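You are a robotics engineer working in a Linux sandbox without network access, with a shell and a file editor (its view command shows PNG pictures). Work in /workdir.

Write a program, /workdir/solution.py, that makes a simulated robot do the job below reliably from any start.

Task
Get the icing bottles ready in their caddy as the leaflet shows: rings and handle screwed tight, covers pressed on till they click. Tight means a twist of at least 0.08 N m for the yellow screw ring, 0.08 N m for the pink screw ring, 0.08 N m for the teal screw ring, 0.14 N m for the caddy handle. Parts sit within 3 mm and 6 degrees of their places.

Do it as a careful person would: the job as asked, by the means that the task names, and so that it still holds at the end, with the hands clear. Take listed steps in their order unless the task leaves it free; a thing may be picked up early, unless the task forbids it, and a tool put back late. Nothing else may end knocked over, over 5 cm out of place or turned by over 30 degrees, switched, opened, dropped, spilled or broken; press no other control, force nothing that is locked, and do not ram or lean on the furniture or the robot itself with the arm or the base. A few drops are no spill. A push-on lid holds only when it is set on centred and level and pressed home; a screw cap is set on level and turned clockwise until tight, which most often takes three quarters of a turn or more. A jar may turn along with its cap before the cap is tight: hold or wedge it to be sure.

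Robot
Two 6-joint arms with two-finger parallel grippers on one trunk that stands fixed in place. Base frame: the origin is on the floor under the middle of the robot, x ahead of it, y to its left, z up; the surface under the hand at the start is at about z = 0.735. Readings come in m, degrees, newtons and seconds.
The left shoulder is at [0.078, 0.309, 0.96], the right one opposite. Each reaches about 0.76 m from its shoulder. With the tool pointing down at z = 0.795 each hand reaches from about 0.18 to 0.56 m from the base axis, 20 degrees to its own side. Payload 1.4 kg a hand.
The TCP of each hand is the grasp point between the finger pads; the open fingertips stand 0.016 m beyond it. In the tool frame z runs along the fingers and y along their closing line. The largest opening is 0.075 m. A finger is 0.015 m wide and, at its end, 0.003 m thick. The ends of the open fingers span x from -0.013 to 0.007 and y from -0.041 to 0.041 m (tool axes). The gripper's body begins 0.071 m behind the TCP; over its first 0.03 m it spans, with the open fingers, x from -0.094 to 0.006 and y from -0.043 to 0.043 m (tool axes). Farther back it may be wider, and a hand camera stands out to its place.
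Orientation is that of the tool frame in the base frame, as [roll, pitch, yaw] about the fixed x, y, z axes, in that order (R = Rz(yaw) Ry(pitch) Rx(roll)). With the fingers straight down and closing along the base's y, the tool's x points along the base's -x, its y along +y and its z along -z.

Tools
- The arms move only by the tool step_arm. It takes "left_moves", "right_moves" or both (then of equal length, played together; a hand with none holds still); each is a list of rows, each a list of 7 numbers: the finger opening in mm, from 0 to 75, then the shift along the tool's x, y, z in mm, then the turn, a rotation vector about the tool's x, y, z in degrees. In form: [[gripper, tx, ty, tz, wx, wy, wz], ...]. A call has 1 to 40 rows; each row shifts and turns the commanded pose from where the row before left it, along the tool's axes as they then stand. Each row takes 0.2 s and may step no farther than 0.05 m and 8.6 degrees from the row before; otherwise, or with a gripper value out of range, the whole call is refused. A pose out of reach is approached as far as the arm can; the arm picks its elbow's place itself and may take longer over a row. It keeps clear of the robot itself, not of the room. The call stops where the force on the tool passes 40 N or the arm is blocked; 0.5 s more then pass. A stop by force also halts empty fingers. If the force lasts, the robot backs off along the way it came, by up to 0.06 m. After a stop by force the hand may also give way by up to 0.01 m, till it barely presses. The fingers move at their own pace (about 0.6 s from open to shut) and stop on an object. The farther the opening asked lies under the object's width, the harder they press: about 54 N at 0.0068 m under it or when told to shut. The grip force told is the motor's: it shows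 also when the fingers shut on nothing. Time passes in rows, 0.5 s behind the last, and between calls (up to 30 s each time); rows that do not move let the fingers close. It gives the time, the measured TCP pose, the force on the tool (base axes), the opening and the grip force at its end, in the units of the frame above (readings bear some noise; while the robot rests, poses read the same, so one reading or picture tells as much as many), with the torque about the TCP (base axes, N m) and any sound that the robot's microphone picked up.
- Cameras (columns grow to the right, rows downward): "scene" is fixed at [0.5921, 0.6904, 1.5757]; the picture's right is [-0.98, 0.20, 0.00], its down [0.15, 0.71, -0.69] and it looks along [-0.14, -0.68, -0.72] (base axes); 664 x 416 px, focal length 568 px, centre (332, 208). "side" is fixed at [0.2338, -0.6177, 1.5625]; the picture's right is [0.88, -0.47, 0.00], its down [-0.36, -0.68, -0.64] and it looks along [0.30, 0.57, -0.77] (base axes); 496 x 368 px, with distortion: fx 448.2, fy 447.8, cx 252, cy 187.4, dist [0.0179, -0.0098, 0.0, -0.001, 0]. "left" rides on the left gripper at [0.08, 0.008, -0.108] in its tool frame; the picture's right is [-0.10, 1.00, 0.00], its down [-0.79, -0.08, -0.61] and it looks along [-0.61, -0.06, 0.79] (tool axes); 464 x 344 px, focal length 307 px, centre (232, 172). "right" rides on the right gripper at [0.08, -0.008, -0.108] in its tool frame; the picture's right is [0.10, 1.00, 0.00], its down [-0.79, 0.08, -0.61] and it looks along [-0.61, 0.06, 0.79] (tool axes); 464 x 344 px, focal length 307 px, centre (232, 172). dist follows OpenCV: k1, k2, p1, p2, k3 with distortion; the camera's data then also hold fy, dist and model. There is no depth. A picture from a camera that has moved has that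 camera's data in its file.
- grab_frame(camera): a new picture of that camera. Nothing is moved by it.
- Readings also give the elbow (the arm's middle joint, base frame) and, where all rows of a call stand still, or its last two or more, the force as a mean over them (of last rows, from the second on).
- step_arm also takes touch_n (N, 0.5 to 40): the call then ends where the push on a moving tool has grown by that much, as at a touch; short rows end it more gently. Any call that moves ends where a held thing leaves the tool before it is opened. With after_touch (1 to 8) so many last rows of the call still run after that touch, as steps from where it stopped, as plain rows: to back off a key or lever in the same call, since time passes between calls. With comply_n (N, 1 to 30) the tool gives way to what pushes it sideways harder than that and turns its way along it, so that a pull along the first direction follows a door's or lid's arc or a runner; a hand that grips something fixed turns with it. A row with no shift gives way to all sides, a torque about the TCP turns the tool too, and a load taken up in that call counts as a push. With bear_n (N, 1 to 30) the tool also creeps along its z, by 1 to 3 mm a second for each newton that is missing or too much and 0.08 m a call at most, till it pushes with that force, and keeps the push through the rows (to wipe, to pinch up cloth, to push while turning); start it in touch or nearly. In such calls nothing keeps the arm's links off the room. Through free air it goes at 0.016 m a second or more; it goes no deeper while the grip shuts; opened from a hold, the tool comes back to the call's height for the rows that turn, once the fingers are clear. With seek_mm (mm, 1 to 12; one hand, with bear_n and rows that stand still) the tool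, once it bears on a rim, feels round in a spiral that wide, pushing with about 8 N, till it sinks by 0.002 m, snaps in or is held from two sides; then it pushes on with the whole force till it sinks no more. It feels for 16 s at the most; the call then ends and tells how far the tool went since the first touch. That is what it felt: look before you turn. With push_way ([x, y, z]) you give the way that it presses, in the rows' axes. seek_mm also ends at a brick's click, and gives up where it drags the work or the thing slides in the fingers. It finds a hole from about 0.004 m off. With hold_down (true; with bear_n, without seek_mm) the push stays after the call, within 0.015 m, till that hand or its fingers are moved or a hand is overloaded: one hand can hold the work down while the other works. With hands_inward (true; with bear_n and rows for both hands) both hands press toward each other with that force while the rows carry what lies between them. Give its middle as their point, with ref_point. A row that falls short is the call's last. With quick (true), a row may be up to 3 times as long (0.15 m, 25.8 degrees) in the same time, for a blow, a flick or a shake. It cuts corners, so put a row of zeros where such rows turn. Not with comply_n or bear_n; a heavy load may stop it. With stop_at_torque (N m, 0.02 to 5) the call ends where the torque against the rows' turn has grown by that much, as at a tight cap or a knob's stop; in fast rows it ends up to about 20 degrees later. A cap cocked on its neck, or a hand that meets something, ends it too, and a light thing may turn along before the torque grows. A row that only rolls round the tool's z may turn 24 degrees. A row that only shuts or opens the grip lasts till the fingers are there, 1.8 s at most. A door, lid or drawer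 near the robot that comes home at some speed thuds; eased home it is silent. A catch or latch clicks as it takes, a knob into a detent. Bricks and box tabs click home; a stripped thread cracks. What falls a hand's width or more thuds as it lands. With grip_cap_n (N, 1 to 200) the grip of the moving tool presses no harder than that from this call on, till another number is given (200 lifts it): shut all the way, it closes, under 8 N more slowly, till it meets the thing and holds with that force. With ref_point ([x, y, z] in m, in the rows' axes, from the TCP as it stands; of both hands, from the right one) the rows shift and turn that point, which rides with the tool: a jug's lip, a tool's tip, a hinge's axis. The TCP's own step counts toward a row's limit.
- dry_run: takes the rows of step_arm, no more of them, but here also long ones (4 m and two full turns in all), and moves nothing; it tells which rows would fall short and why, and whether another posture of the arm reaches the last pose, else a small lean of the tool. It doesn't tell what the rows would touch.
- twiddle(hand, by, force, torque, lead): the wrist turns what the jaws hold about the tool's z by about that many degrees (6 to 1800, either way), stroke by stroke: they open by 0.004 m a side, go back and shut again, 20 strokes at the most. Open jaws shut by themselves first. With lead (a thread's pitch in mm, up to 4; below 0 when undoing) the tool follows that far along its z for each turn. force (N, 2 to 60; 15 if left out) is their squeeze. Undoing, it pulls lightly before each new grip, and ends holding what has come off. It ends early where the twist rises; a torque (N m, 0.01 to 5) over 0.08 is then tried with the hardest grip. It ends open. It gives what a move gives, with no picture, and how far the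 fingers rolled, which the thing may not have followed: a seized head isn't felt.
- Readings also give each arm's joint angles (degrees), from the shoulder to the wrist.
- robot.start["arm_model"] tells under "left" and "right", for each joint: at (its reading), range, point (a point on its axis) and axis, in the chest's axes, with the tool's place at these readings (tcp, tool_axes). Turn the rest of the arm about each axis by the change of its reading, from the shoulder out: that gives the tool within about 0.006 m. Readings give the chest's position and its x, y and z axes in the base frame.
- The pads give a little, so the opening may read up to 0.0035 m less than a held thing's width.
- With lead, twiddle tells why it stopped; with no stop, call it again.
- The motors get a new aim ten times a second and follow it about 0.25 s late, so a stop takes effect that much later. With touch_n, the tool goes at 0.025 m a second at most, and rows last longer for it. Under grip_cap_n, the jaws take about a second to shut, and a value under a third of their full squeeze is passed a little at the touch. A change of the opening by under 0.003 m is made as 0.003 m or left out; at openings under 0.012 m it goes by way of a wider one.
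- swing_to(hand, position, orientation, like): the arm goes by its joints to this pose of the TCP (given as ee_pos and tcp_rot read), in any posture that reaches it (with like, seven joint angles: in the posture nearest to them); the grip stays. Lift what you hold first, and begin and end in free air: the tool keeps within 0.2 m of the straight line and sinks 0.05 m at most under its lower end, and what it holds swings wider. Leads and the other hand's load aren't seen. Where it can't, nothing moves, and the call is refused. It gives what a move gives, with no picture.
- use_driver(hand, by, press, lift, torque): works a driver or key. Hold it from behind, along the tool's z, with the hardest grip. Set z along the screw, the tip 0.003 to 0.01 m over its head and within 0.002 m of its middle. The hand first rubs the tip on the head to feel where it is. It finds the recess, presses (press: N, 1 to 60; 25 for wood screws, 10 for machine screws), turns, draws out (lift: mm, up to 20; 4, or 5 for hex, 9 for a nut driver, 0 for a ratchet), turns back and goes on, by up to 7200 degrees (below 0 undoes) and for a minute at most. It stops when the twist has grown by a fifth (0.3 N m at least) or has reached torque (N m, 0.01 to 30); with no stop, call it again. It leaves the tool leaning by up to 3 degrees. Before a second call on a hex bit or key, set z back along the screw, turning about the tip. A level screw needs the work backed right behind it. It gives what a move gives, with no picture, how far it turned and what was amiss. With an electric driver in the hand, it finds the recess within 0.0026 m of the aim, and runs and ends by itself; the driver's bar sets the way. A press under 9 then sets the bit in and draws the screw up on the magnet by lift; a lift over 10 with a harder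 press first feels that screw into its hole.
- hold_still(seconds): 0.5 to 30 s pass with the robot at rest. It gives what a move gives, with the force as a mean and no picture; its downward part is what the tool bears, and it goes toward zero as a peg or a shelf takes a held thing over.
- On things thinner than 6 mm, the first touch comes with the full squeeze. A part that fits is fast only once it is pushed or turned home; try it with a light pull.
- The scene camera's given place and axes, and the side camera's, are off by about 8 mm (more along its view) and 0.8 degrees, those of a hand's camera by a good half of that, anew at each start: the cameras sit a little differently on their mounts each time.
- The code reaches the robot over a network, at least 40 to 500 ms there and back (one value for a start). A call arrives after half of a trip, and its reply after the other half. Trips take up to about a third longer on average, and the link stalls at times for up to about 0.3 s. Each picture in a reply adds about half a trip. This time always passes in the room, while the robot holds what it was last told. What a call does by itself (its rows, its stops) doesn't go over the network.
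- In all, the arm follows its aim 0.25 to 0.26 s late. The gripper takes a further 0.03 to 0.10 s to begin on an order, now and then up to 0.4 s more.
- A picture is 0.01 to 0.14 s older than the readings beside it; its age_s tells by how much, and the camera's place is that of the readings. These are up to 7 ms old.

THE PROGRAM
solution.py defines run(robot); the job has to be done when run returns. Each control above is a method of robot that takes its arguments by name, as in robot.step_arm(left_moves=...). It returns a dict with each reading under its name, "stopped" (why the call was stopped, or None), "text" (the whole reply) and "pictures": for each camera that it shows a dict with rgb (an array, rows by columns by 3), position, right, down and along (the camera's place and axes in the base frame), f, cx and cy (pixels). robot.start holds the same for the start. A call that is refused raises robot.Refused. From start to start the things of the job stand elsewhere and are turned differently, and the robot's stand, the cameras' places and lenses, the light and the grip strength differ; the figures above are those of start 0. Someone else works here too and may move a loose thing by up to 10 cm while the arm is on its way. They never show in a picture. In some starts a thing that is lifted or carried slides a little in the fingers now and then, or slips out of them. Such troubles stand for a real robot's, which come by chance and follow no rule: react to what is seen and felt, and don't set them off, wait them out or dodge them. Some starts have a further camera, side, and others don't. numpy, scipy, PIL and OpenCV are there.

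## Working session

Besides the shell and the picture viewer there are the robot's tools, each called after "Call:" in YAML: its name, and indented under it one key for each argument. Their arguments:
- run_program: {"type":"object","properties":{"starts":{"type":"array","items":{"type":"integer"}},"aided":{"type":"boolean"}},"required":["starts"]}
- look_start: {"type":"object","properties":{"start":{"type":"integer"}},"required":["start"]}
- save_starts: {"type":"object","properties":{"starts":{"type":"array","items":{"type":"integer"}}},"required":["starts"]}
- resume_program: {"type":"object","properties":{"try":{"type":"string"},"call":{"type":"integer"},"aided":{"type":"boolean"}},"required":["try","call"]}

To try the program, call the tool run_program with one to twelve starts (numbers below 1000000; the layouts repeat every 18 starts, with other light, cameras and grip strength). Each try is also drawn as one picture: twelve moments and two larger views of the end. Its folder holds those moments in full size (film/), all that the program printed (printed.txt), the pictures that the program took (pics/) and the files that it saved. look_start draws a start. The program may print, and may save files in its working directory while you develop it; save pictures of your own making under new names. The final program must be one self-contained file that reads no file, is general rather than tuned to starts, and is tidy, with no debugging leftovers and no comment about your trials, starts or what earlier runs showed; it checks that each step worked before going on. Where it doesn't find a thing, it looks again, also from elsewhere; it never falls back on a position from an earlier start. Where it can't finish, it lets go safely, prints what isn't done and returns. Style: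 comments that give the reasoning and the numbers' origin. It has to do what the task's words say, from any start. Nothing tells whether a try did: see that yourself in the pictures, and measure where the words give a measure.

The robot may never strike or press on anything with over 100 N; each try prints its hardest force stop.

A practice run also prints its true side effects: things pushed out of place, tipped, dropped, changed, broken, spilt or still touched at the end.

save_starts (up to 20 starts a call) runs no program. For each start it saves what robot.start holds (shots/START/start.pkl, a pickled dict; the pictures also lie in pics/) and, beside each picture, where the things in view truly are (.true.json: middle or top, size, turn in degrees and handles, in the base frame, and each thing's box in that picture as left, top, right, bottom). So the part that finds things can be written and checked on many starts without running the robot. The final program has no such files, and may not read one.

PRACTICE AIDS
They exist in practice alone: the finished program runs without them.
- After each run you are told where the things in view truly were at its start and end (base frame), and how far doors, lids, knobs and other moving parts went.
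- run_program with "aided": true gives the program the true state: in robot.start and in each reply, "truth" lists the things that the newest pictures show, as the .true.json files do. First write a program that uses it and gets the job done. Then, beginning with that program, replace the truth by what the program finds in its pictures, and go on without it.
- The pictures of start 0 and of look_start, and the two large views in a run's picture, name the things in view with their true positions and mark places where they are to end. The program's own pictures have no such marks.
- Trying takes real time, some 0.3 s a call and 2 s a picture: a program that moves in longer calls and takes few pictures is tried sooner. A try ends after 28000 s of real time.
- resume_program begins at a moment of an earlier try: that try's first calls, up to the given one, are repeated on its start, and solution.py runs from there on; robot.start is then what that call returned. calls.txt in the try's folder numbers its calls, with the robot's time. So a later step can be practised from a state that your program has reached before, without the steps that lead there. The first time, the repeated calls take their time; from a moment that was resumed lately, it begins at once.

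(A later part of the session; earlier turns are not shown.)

Call:
run_program:
  starts: [703,558,559,560,563,566,568,569,570,572]
  aided: true

```text
start 703: the program ran to its end; ended at 603 s after 263 calls; force stops 0; side effects: none; picture: runs/026_start703/film.png
truly, at the start (base frame, m): bottle caddy middle [0.44, 0.035, 0.756], turned -90.0 degrees; yellow icing bottle middle [0.593, 0.101, 0.786], turned -18.0 degrees; piping nozzle middle [0.471, -0.196, 0.752], turned -153.0 degrees; pink icing bottle middle [0.424, -0.13, 0.786], turned -127.0 degrees; piping nozzle middle [0.239, -0.212, 0.752], turned -127.0 degrees; teal icing bottle middle [0.574, -0.069, 0.786], turned -88.0 degrees; piping nozzle middle [0.304, -0.107, 0.752], turned -91.0 degrees; nozzle brush middle [0.341, 0.295, 0.796], turned -90.0 degrees; yellow screw ring middle [0.296, 0.056, 0.743], turned 115.0 degrees; nozzle cover middle [0.471, -0.245, 0.746], turned -129.0 degrees; pink screw ring middle [0.35, -0.202, 0.743], turned -102.0 degrees; nozzle cover middle [0.263, -0.062, 0.746], turned 38.0 degrees; teal screw ring middle [0.395, -0.275, 0.743], turned -119.0 degrees; nozzle cover middle [0.54, -0.231, 0.746], turned 147.0 degrees; caddy handle middle [0.412, 0.2, 0.747], turned -8.0 degrees; white guide ring middle [0.335, -0.42, 0.743], turned -90.0 degrees
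truly, at the end (base frame, m): bottle caddy middle [0.44, 0.035, 0.756], turned -90.0 degrees; yellow icing bottle middle [0.415, 0.079, 0.794], turned 0.0 degrees; piping nozzle middle [0.471, -0.196, 0.752], turned -153.0 degrees; pink icing bottle middle [0.492, 0.035, 0.794], turned 180.0 degrees; piping nozzle middle [0.239, -0.212, 0.752], turned -127.0 degrees; teal icing bottle middle [0.414, -0.01, 0.794], turned 0.0 degrees; piping nozzle middle [0.304, -0.107, 0.752], turned -91.0 degrees; nozzle brush middle [0.341, 0.295, 0.796], turned -90.0 degrees; yellow screw ring middle [0.296, 0.056, 0.743], turned 115.0 degrees; nozzle cover middle [0.471, -0.245, 0.746], turned -129.0 degrees; pink screw ring middle [0.35, -0.202, 0.743], turned -102.0 degrees; nozzle cover middle [0.263, -0.062, 0.746], turned 38.0 degrees; teal screw ring middle [0.395, -0.275, 0.743], turned -119.0 degrees; nozzle cover middle [0.54, -0.231, 0.746], turned 147.0 degrees; caddy handle middle [0.412, 0.2, 0.747], turned -8.0 degrees; white guide ring middle [0.335, -0.42, 0.743], turned -90.0 degrees
Done: every part is in its place, screwed tight or clicked on.

start 558: the program ran to its end; ended at 587 s after 298 calls; force stops 0; side effects: none; picture: runs/026_start558/film.png
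truly, at the start (base frame, m): bottle caddy middle [0.49, 0.035, 0.756], turned -90.0 degrees; yellow icing bottle middle [0.538, 0.288, 0.786], turned -37.0 degrees; piping nozzle middle [0.662, -0.21, 0.752], turned 56.0 degrees; pink icing bottle middle [0.642, 0.082, 0.786], turned 37.0 degrees; piping nozzle middle [0.633, 0.207, 0.752], turned 69.0 degrees; teal icing bottle middle [0.454, 0.198, 0.786], turned 18.0 degrees; piping nozzle middle [0.712, -0.298, 0.752], turned 48.0 degrees; nozzle brush middle [0.391, 0.295, 0.796], turned -90.0 degrees; yellow screw ring middle [0.597, -0.165, 0.743], turned -16.0 degrees; nozzle cover middle [0.351, -0.11, 0.746], turned 19.0 degrees; pink screw ring middle [0.394, -0.316, 0.743], turned -30.0 degrees; nozzle cover middle [0.421, -0.244, 0.746], turned 32.0 degrees; teal screw ring middle [0.433, -0.163, 0.743], turned -159.0 degrees; nozzle cover middle [0.485, -0.287, 0.746], turned 154.0 degrees; caddy handle middle [0.307, 0.151, 0.746], turned -128.0 degrees; white guide ring middle [0.385, -0.42, 0.743], turned -90.0 degrees
truly, at the end (base frame, m): bottle caddy middle [0.49, 0.035, 0.756], turned -90.0 degrees; yellow icing bottle middle [0.464, 0.08, 0.794], turned -1.0 degrees; piping nozzle middle [0.662, -0.21, 0.752], turned 56.0 degrees; pink icing bottle middle [0.543, 0.035, 0.794], turned 90.0 degrees; piping nozzle middle [0.633, 0.207, 0.752], turned 69.0 degrees; teal icing bottle middle [0.464, -0.01, 0.794], turned -90.0 degrees; piping nozzle middle [0.712, -0.298, 0.752], turned 48.0 degrees; nozzle brush middle [0.391, 0.295, 0.796], turned -90.0 degrees; yellow screw ring middle [0.597, -0.165, 0.743], turned -16.0 degrees; nozzle cover middle [0.351, -0.11, 0.746], turned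 19.0 degrees; pink screw ring middle [0.394, -0.316, 0.743], turned -30.0 degrees; nozzle cover middle [0.421, -0.244, 0.746], turned 32.0 degrees; teal screw ring middle [0.433, -0.163, 0.743], turned -159.0 degrees; nozzle cover middle [0.485, -0.287, 0.746], turned 154.0 degrees; caddy handle middle [0.307, 0.151, 0.746], turned -128.0 degrees; white guide ring middle [0.385, -0.42, 0.743], turned -90.0 degrees
Done: every part is in its place, screwed tight or clicked on.

start 559: the program ran to its end; ended at 720 s after 317 calls; force stops 0; side effects: none; picture: runs/026_start559/film.png
truly, at the start (base frame, m): bottle caddy middle [0.44, 0.035, 0.756], turned -90.0 degrees; yellow icing bottle middle [0.593, 0.101, 0.786], turned -18.0 degrees; piping nozzle middle [0.471, -0.196, 0.752], turned -153.0 degrees; pink icing bottle middle [0.424, -0.13, 0.786], turned -127.0 degrees; piping nozzle middle [0.239, -0.212, 0.752], turned -127.0 degrees; teal icing bottle middle [0.574, -0.069, 0.786], turned -88.0 degrees; piping nozzle middle [0.304, -0.107, 0.752], turned -91.0 degrees; nozzle brush middle [0.341, 0.295, 0.796], turned -90.0 degrees; yellow screw ring middle [0.296, 0.056, 0.743], turned 115.0 degrees; nozzle cover middle [0.471, -0.245, 0.746], turned -129.0 degrees; pink screw ring middle [0.35, -0.202, 0.743], turned -102.0 degrees; nozzle cover middle [0.263, -0.062, 0.746], turned 38.0 degrees; teal screw ring middle [0.395, -0.275, 0.743], turned -119.0 degrees; nozzle cover middle [0.54, -0.231, 0.746], turned 147.0 degrees; caddy handle middle [0.412, 0.2, 0.747], turned -8.0 degrees; white guide ring middle [0.335, -0.42, 0.743], turned -90.0 degrees
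truly, at the end (base frame, m): bottle caddy middle [0.44, 0.035, 0.756], turned -90.0 degrees; yellow icing bottle middle [0.414, 0.08, 0.794], turned 0.0 degrees; piping nozzle middle [0.471, -0.196, 0.752], turned -153.0 degrees; pink icing bottle middle [0.492, 0.035, 0.794], turned -180.0 degrees; piping nozzle middle [0.239, -0.212, 0.752], turned -127.0 degrees; teal icing bottle middle [0.414, -0.01, 0.794], turned -1.0 degrees; piping nozzle middle [0.304, -0.107, 0.752], turned -91.0 degrees; nozzle brush middle [0.341, 0.295, 0.796], turned -90.0 degrees; yellow screw ring middle [0.296, 0.056, 0.743], turned 115.0 degrees; nozzle cover middle [0.471, -0.245, 0.746], turned -129.0 degrees; pink screw ring middle [0.35, -0.202, 0.743], turned -102.0 degrees; nozzle cover middle [0.263, -0.062, 0.746], turned 38.0 degrees; teal screw ring middle [0.395, -0.275, 0.743], turned -119.0 degrees; nozzle cover middle [0.54, -0.231, 0.746], turned 147.0 degrees; caddy handle middle [0.412, 0.2, 0.747], turned -8.0 degrees; white guide ring middle [0.335, -0.42, 0.743], turned -90.0 degrees
Done: every part is in its place, screwed tight or clicked on.

start 560: the program ran to its end; ended at 719 s after 308 calls; force stops 0; side effects: none; picture: runs/026_start560/film.png
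truly, at the start (base frame, m): bottle caddy middle [0.54, 0.035, 0.756], turned -90.0 degrees; yellow icing bottle middle [0.469, 0.181, 0.786], turned -53.0 degrees; piping nozzle middle [0.339, 0.022, 0.752], turned 3.0 degrees; pink icing bottle middle [0.357, 0.185, 0.786], turned -158.0 degrees; piping nozzle middle [0.381, -0.01, 0.752], turned -84.0 degrees; teal icing bottle middle [0.62, 0.192, 0.786], turned 104.0 degrees; piping nozzle middle [0.389, 0.05, 0.752], turned 57.0 degrees; nozzle brush middle [0.441, 0.295, 0.796], turned -90.0 degrees; yellow screw ring middle [0.608, -0.296, 0.743], turned 62.0 degrees; nozzle cover middle [0.343, -0.121, 0.746], turned 36.0 degrees; pink screw ring middle [0.379, -0.242, 0.743], turned 173.0 degrees; nozzle cover middle [0.49, -0.232, 0.746], turned -112.0 degrees; teal screw ring middle [0.732, -0.207, 0.743], turned 177.0 degrees; nozzle cover middle [0.725, 0.048, 0.746], turned -112.0 degrees; caddy handle middle [0.625, 0.324, 0.746], turned 41.0 degrees; white guide ring middle [0.435, -0.42, 0.743], turned -90.0 degrees
truly, at the end (base frame, m): bottle caddy middle [0.54, 0.035, 0.756], turned -90.0 degrees; yellow icing bottle middle [0.514, 0.08, 0.794], turned 0.0 degrees; piping nozzle middle [0.339, 0.022, 0.752], turned 3.0 degrees; pink icing bottle middle [0.592, 0.035, 0.794], turned -90.0 degrees; piping nozzle middle [0.381, -0.01, 0.752], turned -84.0 degrees; teal icing bottle middle [0.514, -0.009, 0.794], turned -90.0 degrees; piping nozzle middle [0.389, 0.05, 0.752], turned 57.0 degrees; nozzle brush middle [0.441, 0.295, 0.796], turned -90.0 degrees; yellow screw ring middle [0.608, -0.296, 0.743], turned 62.0 degrees; nozzle cover middle [0.343, -0.121, 0.746], turned 36.0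 degrees; pink screw ring middle [0.379, -0.242, 0.743], turned 173.0 degrees; nozzle cover middle [0.49, -0.232, 0.746], turned -112.0 degrees; teal screw ring middle [0.732, -0.207, 0.743], turned 177.0 degrees; nozzle cover middle [0.725, 0.048, 0.746], turned -112.0 degrees; caddy handle middle [0.625, 0.324, 0.746], turned 41.0 degrees; white guide ring middle [0.435, -0.42, 0.743], turned -90.0 degrees
Done: every part is in its place, screwed tight or clicked on.

start 563: the program ran to its end; ended at 637 s after 333 calls; force stops 0; side effects: none; picture: runs/026_start563/film.png
truly, at the start (base frame, m): bottle caddy middle [0.522, 0.12, 0.756], turned -84.0 degrees; yellow icing bottle middle [0.654, 0.314, 0.786], turned -9.0 degrees; piping nozzle middle [0.636, -0.086, 0.752], turned 26.0 degrees; pink icing bottle middle [0.336, 0.26, 0.786], turned 33.0 degrees; piping nozzle middle [0.311, 0.13, 0.752], turned 30.0 degrees; teal icing bottle middle [0.514, 0.27, 0.786], turned -67.0 degrees; piping nozzle middle [0.564, -0.202, 0.752], turned -117.0 degrees; nozzle brush middle [0.391, 0.345, 0.796], turned -90.0 degrees; yellow screw ring middle [0.662, -0.144, 0.743], turned -33.0 degrees; nozzle cover middle [0.339, -0.036, 0.746], turned -154.0 degrees; pink screw ring middle [0.317, -0.166, 0.743], turned 16.0 degrees; nozzle cover middle [0.475, -0.219, 0.746], turned -30.0 degrees; teal screw ring middle [0.514, -0.146, 0.743], turned -83.0 degrees; nozzle cover middle [0.491, -0.064, 0.746], turned 122.0 degrees; caddy handle middle [0.661, 0.128, 0.747], turned -92.0 degrees; white guide ring middle [0.385, -0.37, 0.743], turned -90.0 degrees
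truly, at the end (base frame, m): bottle caddy middle [0.522, 0.12, 0.756], turned -84.0 degrees; yellow icing bottle middle [0.492, 0.162, 0.794], turned 6.0 degrees; piping nozzle middle [0.636, -0.086, 0.752], turned 26.0 degrees; pink icing bottle middle [0.574, 0.125, 0.794], turned -174.0 degrees; piping nozzle middle [0.311, 0.13, 0.752], turned 30.0 degrees; teal icing bottle middle [0.501, 0.073, 0.794], turned -84.0 degrees; piping nozzle middle [0.564, -0.202, 0.752], turned -117.0 degrees; nozzle brush middle [0.391, 0.345, 0.796], turned -90.0 degrees; yellow screw ring middle [0.662, -0.144, 0.743], turned -33.0 degrees; nozzle cover middle [0.339, -0.036, 0.746], turned -154.0 degrees; pink screw ring middle [0.317, -0.166, 0.743], turned 16.0 degrees; nozzle cover middle [0.475, -0.219, 0.746], turned -30.0 degrees; teal screw ring middle [0.514, -0.146, 0.743], turned -83.0 degrees; nozzle cover middle [0.491, -0.064, 0.746], turned 122.0 degrees; caddy handle middle [0.661, 0.128, 0.747], turned -92.0 degrees; white guide ring middle [0.385, -0.37, 0.743], turned -90.0 degrees
Done: every part is in its place, screwed tight or clicked on.

start 566: the program ran to its end; ended at 627 s after 287 calls; force stops 0; side effects: none; picture: runs/026_start566/film.png
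truly, at the start (base frame, m): bottle caddy middle [0.52, 0.086, 0.756], turned -91.0 degrees; yellow icing bottle middle [0.536, 0.277, 0.786], turned -72.0 degrees; piping nozzle middle [0.412, 0.253, 0.752], turned -171.0 degrees; pink icing bottle middle [0.326, 0.216, 0.786], turned 110.0 degrees; piping nozzle middle [0.387, -0.123, 0.752], turned 176.0 degrees; teal icing bottle middle [0.66, 0.338, 0.786], turned 47.0 degrees; piping nozzle middle [0.319, -0.295, 0.752], turned 8.0 degrees; nozzle brush middle [0.391, 0.345, 0.796], turned -90.0 degrees; yellow screw ring middle [0.604, -0.122, 0.743], turned -177.0 degrees; nozzle cover middle [0.406, -0.194, 0.746], turned -141.0 degrees; pink screw ring middle [0.655, 0.168, 0.743], turned -148.0 degrees; nozzle cover middle [0.426, -0.073, 0.746], turned 173.0 degrees; teal screw ring middle [0.371, -0.069, 0.743], turned -70.0 degrees; nozzle cover middle [0.573, -0.184, 0.746], turned -65.0 degrees; caddy handle middle [0.342, 0.104, 0.747], turned 32.0 degrees; white guide ring middle [0.385, -0.37, 0.743], turned -90.0 degrees
truly, at the end (base frame, m): bottle caddy middle [0.52, 0.086, 0.756], turned -91.0 degrees; yellow icing bottle middle [0.495, 0.131, 0.794], turned -91.0 degrees; piping nozzle middle [0.412, 0.253, 0.752], turned -171.0 degrees; pink icing bottle middle [0.572, 0.086, 0.794], turned 180.0 degrees; piping nozzle middle [0.387, -0.123, 0.752], turned 176.0 degrees; teal icing bottle middle [0.494, 0.041, 0.794], turned 89.0 degrees; piping nozzle middle [0.319, -0.295, 0.752], turned 8.0 degrees; nozzle brush middle [0.391, 0.345, 0.796], turned -90.0 degrees; yellow screw ring middle [0.604, -0.122, 0.743], turned -177.0 degrees; nozzle cover middle [0.406, -0.194, 0.746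], turned -141.0 degrees; pink screw ring middle [0.655, 0.168, 0.743], turned -148.0 degrees; nozzle cover middle [0.426, -0.073, 0.746], turned 173.0 degrees; teal screw ring middle [0.371, -0.069, 0.743], turned -70.0 degrees; nozzle cover middle [0.573, -0.184, 0.746], turned -65.0 degrees; caddy handle middle [0.342, 0.104, 0.747], turned 32.0 degrees; white guide ring middle [0.385, -0.37, 0.743], turned -90.0 degrees
Done: every part is in its place, screwed tight or clicked on.

start 568: the program ran to its end; ended at 569 s after 279 calls; force stops 0; side effects: none; picture: runs/026_start568/film.png
truly, at the start (base frame, m): bottle caddy middle [0.51, 0.048, 0.756], turned -88.0 degrees; yellow icing bottle middle [0.622, 0.25, 0.786], turned -45.0 degrees; piping nozzle middle [0.554, 0.204, 0.752], turned 67.0 degrees; pink icing bottle middle [0.414, 0.227, 0.786], turned -96.0 degrees; piping nozzle middle [0.436, -0.232, 0.752], turned 71.0 degrees; teal icing bottle middle [0.298, 0.228, 0.786], turned 175.0 degrees; piping nozzle middle [0.495, -0.197, 0.752], turned 117.0 degrees; nozzle brush middle [0.391, 0.295, 0.796], turned -90.0 degrees; yellow screw ring middle [0.588, -0.171, 0.743], turned 158.0 degrees; nozzle cover middle [0.439, -0.153, 0.746], turned -60.0 degrees; pink screw ring middle [0.646, -0.023, 0.743], turned 114.0 degrees; nozzle cover middle [0.535, -0.086, 0.746], turned 4.0 degrees; teal screw ring middle [0.319, 0.144, 0.743], turned 45.0 degrees; nozzle cover middle [0.558, -0.325, 0.746], turned 18.0 degrees; caddy handle middle [0.329, 0.023, 0.747], turned 80.0 degrees; white guide ring middle [0.385, -0.42, 0.743], turned -90.0 degrees
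truly, at the end (base frame, m): bottle caddy middle [0.51, 0.048, 0.756], turned -88.0 degrees; yellow icing bottle middle [0.483, 0.092, 0.794], turned -88.0 degrees; piping nozzle middle [0.554, 0.204, 0.752], turned 67.0 degrees; pink icing bottle middle [0.563, 0.049, 0.794], turned 92.0 degrees; piping nozzle middle [0.436, -0.232, 0.752], turned 71.0 degrees; teal icing bottle middle [0.486, 0.002, 0.794], turned -88.0 degrees; piping nozzle middle [0.495, -0.197, 0.752], turned 117.0 degrees; nozzle brush middle [0.391, 0.295, 0.796], turned -90.0 degrees; yellow screw ring middle [0.588, -0.171, 0.743], turned 158.0 degrees; nozzle cover middle [0.439, -0.153, 0.746], turned -60.0 degrees; pink screw ring middle [0.646, -0.023, 0.743], turned 114.0 degrees; nozzle cover middle [0.535, -0.086, 0.746], turned 4.0 degrees; teal screw ring middle [0.319, 0.144, 0.743], turned 45.0 degrees; nozzle cover middle [0.558, -0.325, 0.746], turned 18.0 degrees; caddy handle middle [0.329, 0.023, 0.747], turned 80.0 degrees; white guide ring middle [0.385, -0.42, 0.743], turned -90.0 degrees
Done: every part is in its place, screwed tight or clicked on.

start 569: the program ran to its end; ended at 536 s after 276 calls; force stops 0; side effects: none; picture: runs/026_start569/film.png
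truly, at the start (base frame, m): bottle caddy middle [0.483, 0.034, 0.756], turned -92.0 degrees; yellow icing bottle middle [0.631, 0.198, 0.786], turned -123.0 degrees; piping nozzle middle [0.475, -0.341, 0.752], turned 69.0 degrees; pink icing bottle middle [0.324, 0.15, 0.786], turned 23.0 degrees; piping nozzle middle [0.526, -0.104, 0.752], turned -19.0 degrees; teal icing bottle middle [0.309, 0.236, 0.786], turned -5.0 degrees; piping nozzle middle [0.593, -0.184, 0.752], turned -126.0 degrees; nozzle brush middle [0.391, 0.295, 0.796], turned -90.0 degrees; yellow screw ring middle [0.629, 0.088, 0.743], turned -144.0 degrees; nozzle cover middle [0.541, -0.183, 0.746], turned 154.0 degrees; pink screw ring middle [0.445, -0.222, 0.743], turned -106.0 degrees; nozzle cover middle [0.347, -0.112, 0.746], turned -36.0 degrees; teal screw ring middle [0.629, -0.097, 0.743], turned -1.0 degrees; nozzle cover middle [0.356, -0.229, 0.746], turned 26.0 degrees; caddy handle middle [0.504, 0.278, 0.747], turned -105.0 degrees; roller handle middle [0.49, -0.6, 0.842], turned -90.0 degrees
truly, at the end (base frame, m): bottle caddy middle [0.483, 0.034, 0.756], turned -92.0 degrees; yellow icing bottle middle [0.458, 0.079, 0.794], turned -92.0 degrees; piping nozzle middle [0.475, -0.341, 0.752], turned 69.0 degrees; pink icing bottle middle [0.535, 0.032, 0.794], turned 88.0 degrees; piping nozzle middle [0.526, -0.104, 0.752], turned -19.0 degrees; teal icing bottle middle [0.455, -0.01, 0.794], turned 88.0 degrees; piping nozzle middle [0.593, -0.184, 0.752], turned -126.0 degrees; nozzle brush middle [0.391, 0.295, 0.796], turned -90.0 degrees; yellow screw ring middle [0.629, 0.088, 0.743], turned -144.0 degrees; nozzle cover middle [0.541, -0.183, 0.746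], turned 154.0 degrees; pink screw ring middle [0.445, -0.222, 0.743], turned -106.0 degrees; nozzle cover middle [0.347, -0.112, 0.746], turned -36.0 degrees; teal screw ring middle [0.629, -0.097, 0.743], turned -1.0 degrees; nozzle cover middle [0.356, -0.229, 0.746], turned 26.0 degrees; caddy handle middle [0.504, 0.278, 0.747], turned -105.0 degrees; white guide ring middle [0.385, -0.42, 0.743], turned -90.0 degrees
Done: every part is in its place, screwed tight or clicked on.

start 570: the program ran to its end; ended at 520 s after 243 calls; force stops 0; side effects: none; picture: runs/026_start570/film.png
truly, at the start (base frame, m): bottle caddy middle [0.332, 0.055, 0.756], turned 63.0 degrees; yellow icing bottle middle [0.5, 0.26, 0.786], turned 151.0 degrees; piping nozzle middle [0.428, -0.252, 0.752], turned 38.0 degrees; pink icing bottle middle [0.522, 0.071, 0.786], turned 168.0 degrees; piping nozzle middle [0.531, -0.158, 0.752], turned 162.0 degrees; teal icing bottle middle [0.627, 0.027, 0.786], turned 156.0 degrees; piping nozzle middle [0.317, -0.284, 0.752], turned -115.0 degrees; nozzle brush middle [0.341, 0.245, 0.796], turned -90.0 degrees; yellow screw ring middle [0.308, -0.379, 0.743], turned -177.0 degrees; nozzle cover middle [0.42, -0.339, 0.746], turned 176.0 degrees; pink screw ring middle [0.275, -0.176, 0.743], turned -139.0 degrees; nozzle cover middle [0.481, -0.3, 0.746], turned 39.0 degrees; teal screw ring middle [0.585, -0.127, 0.743], turned -24.0 degrees; nozzle cover middle [0.54, -0.04, 0.746], turned -110.0 degrees; caddy handle middle [0.381, 0.293, 0.747], turned 155.0 degrees; white guide ring middle [0.335, -0.47, 0.743], turned -90.0 degrees
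truly, at the end (base frame, m): bottle caddy middle [0.332, 0.055, 0.756], turned 63.0 degrees; yellow icing bottle middle [0.335, 0.003, 0.794], turned 63.0 degrees; piping nozzle middle [0.428, -0.252, 0.752], turned 38.0 degrees; pink icing bottle middle [0.286, 0.079, 0.794], turned 63.0 degrees; piping nozzle middle [0.531, -0.158, 0.752], turned 162.0 degrees; teal icing bottle middle [0.376, 0.084, 0.794], turned 153.0 degrees; piping nozzle middle [0.317, -0.284, 0.752], turned -115.0 degrees; nozzle brush middle [0.341, 0.245, 0.796], turned -90.0 degrees; yellow screw ring middle [0.308, -0.379, 0.743], turned -177.0 degrees; nozzle cover middle [0.42, -0.339, 0.746], turned 176.0 degrees; pink screw ring middle [0.275, -0.176, 0.743], turned -139.0 degrees; nozzle cover middle [0.481, -0.3, 0.746], turned 39.0 degrees; teal screw ring middle [0.585, -0.127, 0.743], turned -24.0 degrees; nozzle cover middle [0.54, -0.04, 0.746], turned -110.0 degrees; caddy handle middle [0.381, 0.293, 0.747], turned 155.0 degrees; white guide ring middle [0.335, -0.47, 0.743], turned -90.0 degrees
Done: every part is in its place, screwed tight or clicked on.

start 572: the program ran to its end; ended at 564 s after 279 calls; force stops 0; side effects: none; picture: runs/026_start572/film.png
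truly, at the start (base frame, m): bottle caddy middle [0.489, 0.088, 0.756], turned -94.0 degrees; yellow icing bottle middle [0.395, 0.232, 0.786], turned -71.0 degrees; piping nozzle middle [0.44, 0.341, 0.752], turned 3.0 degrees; pink icing bottle middle [0.611, 0.275, 0.786], turned -30.0 degrees; piping nozzle middle [0.698, 0.168, 0.752], turned 93.0 degrees; teal icing bottle middle [0.423, 0.462, 0.786], turned -63.0 degrees; piping nozzle middle [0.515, 0.342, 0.752], turned -100.0 degrees; nozzle brush middle [0.391, 0.395, 0.796], turned -90.0 degrees; yellow screw ring middle [0.587, -0.054, 0.743], turned 96.0 degrees; nozzle cover middle [0.309, 0.132, 0.746], turned -161.0 degrees; pink screw ring middle [0.472, -0.163, 0.743], turned 149.0 degrees; nozzle cover middle [0.671, -0.144, 0.746], turned -164.0 degrees; teal screw ring middle [0.415, -0.238, 0.743], turned -4.0 degrees; nozzle cover middle [0.413, -0.046, 0.746], turned 145.0 degrees; caddy handle middle [0.309, 0.261, 0.747], turned 72.0 degrees; white guide ring middle [0.385, -0.32, 0.743], turned -90.0 degrees
truly, at the end (base frame, m): bottle caddy middle [0.489, 0.088, 0.756], turned -94.0 degrees; yellow icing bottle middle [0.466, 0.135, 0.794], turned -94.0 degrees; piping nozzle middle [0.44, 0.341, 0.752], turned 3.0 degrees; pink icing bottle middle [0.541, 0.085, 0.794], turned -4.0 degrees; piping nozzle middle [0.698, 0.168, 0.752], turned 93.0 degrees; teal icing bottle middle [0.46, 0.045, 0.794], turned 86.0 degrees; piping nozzle middle [0.515, 0.342, 0.752], turned -100.0 degrees; nozzle brush middle [0.391, 0.395, 0.796], turned -90.0 degrees; yellow screw ring middle [0.587, -0.054, 0.743], turned 96.0 degrees; nozzle cover middle [0.309, 0.132, 0.746], turned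 -161.0 degrees; pink screw ring middle [0.472, -0.163, 0.743], turned 149.0 degrees; nozzle cover middle [0.671, -0.144, 0.746], turned -164.0 degrees; teal screw ring middle [0.415, -0.238, 0.743], turned -4.0 degrees; nozzle cover middle [0.413, -0.046, 0.746], turned 145.0 degrees; caddy handle middle [0.309, 0.261, 0.747], turned 72.0 degrees; white guide ring middle [0.385, -0.32, 0.743], turned -90.0 degrees
Done: every part is in its place, screwed tight or clicked on.
```

```bash
cd /workdir; for s in 703 558 559 560 563 566 568 569 570 572; do echo "=== $s"; awk '/TOPPLE/{print substr($0,1,90)} /TROUBLE|Traceback|NO ENTRY|aside/{print substr($0,1,150)} /  find /{print substr($0,1,80)} /\(shaky/{on=($0 ~ /rest 1/); if(on) print} /^pick|in hand|put down|^  at|grip width/{if(on) print "      " substr($0,1,110)} /put down|lead/{on=0}' runs/026_start$s/say.txt; done | cut -c1-150 | head -150
```

```text
=== 703
=== 558
  TOPPLE pink bottle [642.3  81.5 734.9] dir -106 True
  find pink bottle [('0.41', 0, array([625.8,  18.6, 785.6])), ('0.12', 1, array
=== 559
  NO ENTRY
  TOPPLE yellow bottle [592.0 100.3 735.0] dir -111 True
  find yellow bottle [('0.51', 0, array([562.4,  40.2, 785.8])), ('0.18', 1, arr
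  TOPPLE teal bottle [573.1 -69.5 734.9] dir 96 True
  find teal bottle [('0.51', 0, array([563.2,  -5.9, 785.7])), ('0.10', 1, array
=== 560
  TOPPLE teal bottle [620.5 191.4 734.8] dir -76 True
  find teal bottle [('0.58', 1, array([635.8, 119.5, 756.7])), ('0.07', 0, array
  (shaky True, width 44 along 6 slope 0 at [635.8 119.5 756.7] rest 1)
      pick teal bottle left lean 54 cost 15.8 rest 1
        at [-2.1 -0.6 -2.1] [-3.3  0.2  0.5]
        grip width 44.5 of 44.0 force 51.7
        in hand [ 3.1 -0.4  3.0 -1.1  1.1  1.7] width 44.5 0.41
        in hand [ 3.1 -0.4  3.0 -0.9  1.0  1.4] width 44.4 0.33
        put down [-0.5 -0.5  0.0] [ 1.6 -1.7  1.3] [-0.3  0.9 -1.5]
  (shaky False, width 44 along 55 slope 0 at [ 411.3 -109.0  757.0] rest 1)
      pick teal bottle right lean 26 cost 3.1 rest None
        at [-0.7 -0.5 -0.8] [-0.1 -0.8  0.7]
        grip width 43.5 of 44.0 force 52.1
        in hand [ 0.4 -0.0  1.1  0.0  0.1 -0.2] width 43.5 0.55
=== 563
TROUBLE the left arm was stopped on its way: stopped in row 5 (left hand): the held thing left the tool; the commanded pose is now the measured one ['
  find teal bottle [('0.56', 0, array([513.3, 256.1, 786.0])), ('0.12', 1, array
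  TOPPLE yellow bottle [654.6 315.1 734.9] dir 102 True
  find yellow bottle [('0.48', 0, array([637.4, 380.8, 785.8])), ('0.11', 1, arr
=== 566
  TOPPLE teal bottle [663.4 337.1 734.9] dir 103 True
  find teal bottle [('0.41', 0, array([649.3, 401.8, 785.9])), ('0.06', 1, array
=== 568
  TOPPLE yellow bottle [621.8 251.4 734.9] dir 102 True
  find yellow bottle [('0.57', 0, array([609.0, 325.7, 785.7])), ('0.20', 1, arr
=== 569
  TOPPLE yellow bottle [630.9 198.5 735.0] dir -113 True
  find yellow bottle [('0.53', 0, array([603.7, 135.6, 786.0])), ('0.16', 1, arr
=== 570
  TOPPLE teal bottle [627.9  27.6 734.9] dir -180 False
=== 572
  TOPPLE pink bottle [611.7 275.1 735.0] dir 103 True
  find pink bottle [('0.50', 0, array([600.4, 341.5, 786.2])), ('0.19', 1, array
```

```bash
cd /workdir && ls && wc -l src/*.py && cat final.py && diff -r old/src_024 src
```

```text
__pycache__
a1.py
a2.py
a3.py
a4.py
a5.py
a6.py
a7.py
a8.py
ck.py
crop.py
data
dev.py
ed.py
fake.py
final.py
h1.py
h2.py
h3.py
h4.py
h5.py
h6.py
k1.py
k2.py
k3.py
k4.py
k5.py
mk.sh
mont.py
old
p0.py
p1.py
p2.py
p3.py
p4.py
p5.py
p6.py
p7.py
p8.py
p9.py
pics
plot.py
r1.py
r2.py
r3.py
r4.py
r5.py
r6.py
r7.py
r8.py
replay.py
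runs
s1.py
s2.py
s3.py
s4.py
sh.py
shots
solution.py
src
start0
t1.py
tmp
truths.py
u1.py
u10.py
u11.py
u12.py
u13.py
u2.py
u3.py
u4.py
u5.py
u6.py
u7.py
u8.py
u9.py
v1.py
v2.py
v3.py
v4.py
v5.py
v6.py
v7.py
v8.py
v9.py
w1.py
w2.py
w3.py
w4.py
w5.py
w6.py
w7.py
w8.py
x1.py
x10.py
x11.py
x12.py
x13.py
x14.py
x15.py
x16.py
x2.py
x3.py
x4.py
x5.py
x6.py
x7.py
x8.py
x9.py
y1.py
y2.py
y3.py
y4.py
y5.py
y6.py
z1.py
z2.py
z3.py
z4.py
zoom.py
   176 src/a_geo.py
   390 src/b_vis.py
   311 src/c_arm.py
   192 src/d_room.py
   134 src/e_parts.py
    40 src/exp10.py
    29 src/exp11.py
    85 src/exp3.py
    18 src/exp4.py
    10 src/exp5.py
    38 src/exp6.py
    59 src/exp7.py
    69 src/exp8.py
    19 src/exp9.py
   104 src/f_find.py
   231 src/g_survey.py
    11 src/go.py
   326 src/h_plan.py
   490 src/i_work.py
   138 src/j_job.py
    65 src/spy.py
  2935 total
import re,glob,ast,sys
src=''.join(open(f).read().rstrip('\n')+'\n\n\n' for f in sorted(glob.glob('/workdir/src/[a-z]_*.py'))).rstrip('\n')+'\n'
out=''.join(l for l in src.splitlines(True) if not re.search(r'\bsay(_fit|_step)?\(',l))
open(sys.argv[1],'w').write(out)
t=ast.parse(out)
used={n.id for n in ast.walk(t) if isinstance(n,ast.Name) and isinstance(n.ctx,ast.Load)}|{n.attr for n in ast.walk(t) if isinstance(n,ast.Attribute) and isinstance(n.ctx,ast.Load)}
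defs={n.name for n in ast.walk(t) if isinstance(n,(ast.FunctionDef,ast.ClassDef))}|{n.id for n in ast.walk(t) if isinstance(n,ast.Name) and isinstance(n.ctx,ast.Store)}|{n.attr for n in ast.walk(t) if isinstance(n,ast.Attribute) and isinstance(n.ctx,ast.Store)}|{a.asname or a.name for n in ast.walk(t) if isinstance(n,(ast.Import,ast.ImportFrom)) for a in n.names}
import builtins
args={a.arg for n in ast.walk(t) if isinstance(n,ast.arguments) for a in n.args+n.kwonlyargs+[x for x in(n.vararg,n.kwarg) if x]}|{n.name for n in ast.walk(t) if isinstance(n,ast.ExceptHandler)}
print('unused',sorted(defs-used)); print('undefined',sorted({n.id for n in ast.walk(t) if isinstance(n,ast.Name)}-defs-args-set(dir(builtins))))
for f in ast.walk(t):
    if isinstance(f,ast.FunctionDef):
        L={n.id for n in ast.walk(f) if isinstance(n,ast.Name) and isinstance(n.ctx,ast.Load)}
        u=({n.id for n in ast.walk(f) if isinstance(n,ast.Name) and isinstance(n.ctx,ast.Store)}|{a.arg for a in f.args.args})-L-{'_','self'}
        if u: print(f.name,u)
print(len(out.splitlines()),'lines; longest',sorted((len(l),i+1) for i,l in enumerate(out.splitlines()))[-12:])
diff -r old/src_024/e_parts.py src/e_parts.py
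99a100,104
>     def fallen(self):
>         """Whether it is a bottle on its side."""
>         return self.kind == "bottle" and self.rest == 1
> 
>     @property
Only in src: exp10.py
Only in src: exp11.py
diff -r old/src_024/h_plan.py src/h_plan.py
14c14
< WAY_RESTS = {"bottle": (0,), "nozzle": (0,), "ring": (0, 2), "cover": (0, 1), "handle": (0,), "brush": (1,)}
---
> WAY_RESTS = {"bottle": (0, 1), "nozzle": (0,), "ring": (0, 2), "cover": (0, 1), "handle": (0,), "brush": (1,)}
34a35,50
> def rescue_holds(bottle):
>     """Further holds for a fallen bottle, good only for getting it into the open.
> 
>     They are nearer to its foot, or on its round neck, where the fingers need less room and may come from any side.
>     """
>     leans, from_pad = np.arange(-176, 180, 8) * DEG, shift(*np.multiply(TIP, -MM))
>     along, lean = grid(np.array([8, 24, 42]) * MM, leans)
>     low = shift(0, 0, along) @ leaning(0, lean) @ from_pad
>     low = low[gap_between(carried(low, BODY_BALLS), bottle.balls) > 3 * MM]
>     neck = shift(0, 0, 88 * MM) @ leaning(*grid(np.arange(0, 90, 10) * DEG, leans)) @ from_pad
>     fingers = carried(neck, finger_balls(23.8 * MM))
>     # The neck begins 81 mm over the foot.
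>     neck = neck[(fingers[..., Z] - fingers[..., 3]).min(1) > 82 * MM]
>     return [(pose, 44 * MM, 4, True) for pose in low] + [(pose, 23.8 * MM, 8, True) for pose in neck]
> 
> 
47a64,65
>         if part.fallen:
>             holds += rescue_holds(part)
87,88c105,106
<         step, slope = (2, 0.66) if thorough else (10, 0.36)
<         tools = local @ turn(Z, np.arange(0, 360, 90 if holds.square else step) * DEG) @ holds.poses[:, None]
---
>         step, slope = (90, 0.66) if holds.square else (2, 0.66) if thorough else (10, 0.36)
>         tools = local @ turn(Z, np.arange(0, 360, step) * DEG) @ holds.poses[:, None]
diff -r old/src_024/i_work.py src/i_work.py
167,168c167,170
< # have to be steered against something. The handle is carried by its end, which takes the hardest.
< SQUEEZE = {"bottle": (30, 30), "nozzle": (12, 20), "ring": (12, 25), "cover": (12, 25), "handle": (50, 50), "brush": (12, 25)}
---
> # have to be steered against something. The handle and a fallen bottle are carried level by one end, which takes the hardest.
> HARDEST = 50
> SQUEEZE = {"bottle": (30, 30), "nozzle": (12, 20), "ring": (12, 25), "cover": (12, 25), "handle": (HARDEST, HARDEST),
>            "brush": (12, 25)}
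212c214
<         if norm(miss[:2]) < slack + MM and abs(miss[Z]) < (8 * MM if part.kind == "bottle" else slack):
---
>         if norm(miss[:2]) < slack + MM and abs(miss[Z]) < (8 * MM if part.kind == "bottle" and not part.fallen else slack):
229c231
<     if not grip(arm, plan.width, SQUEEZE[part.kind][0]):
---
>     if not grip(arm, plan.width, HARDEST if part.fallen else SQUEEZE[part.kind][0]):
477c479
<     if not grip(arm, GRIPS["cover"][0][1] * MM, 50):
---
>     if not grip(arm, GRIPS["cover"][0][1] * MM, HARDEST):
```

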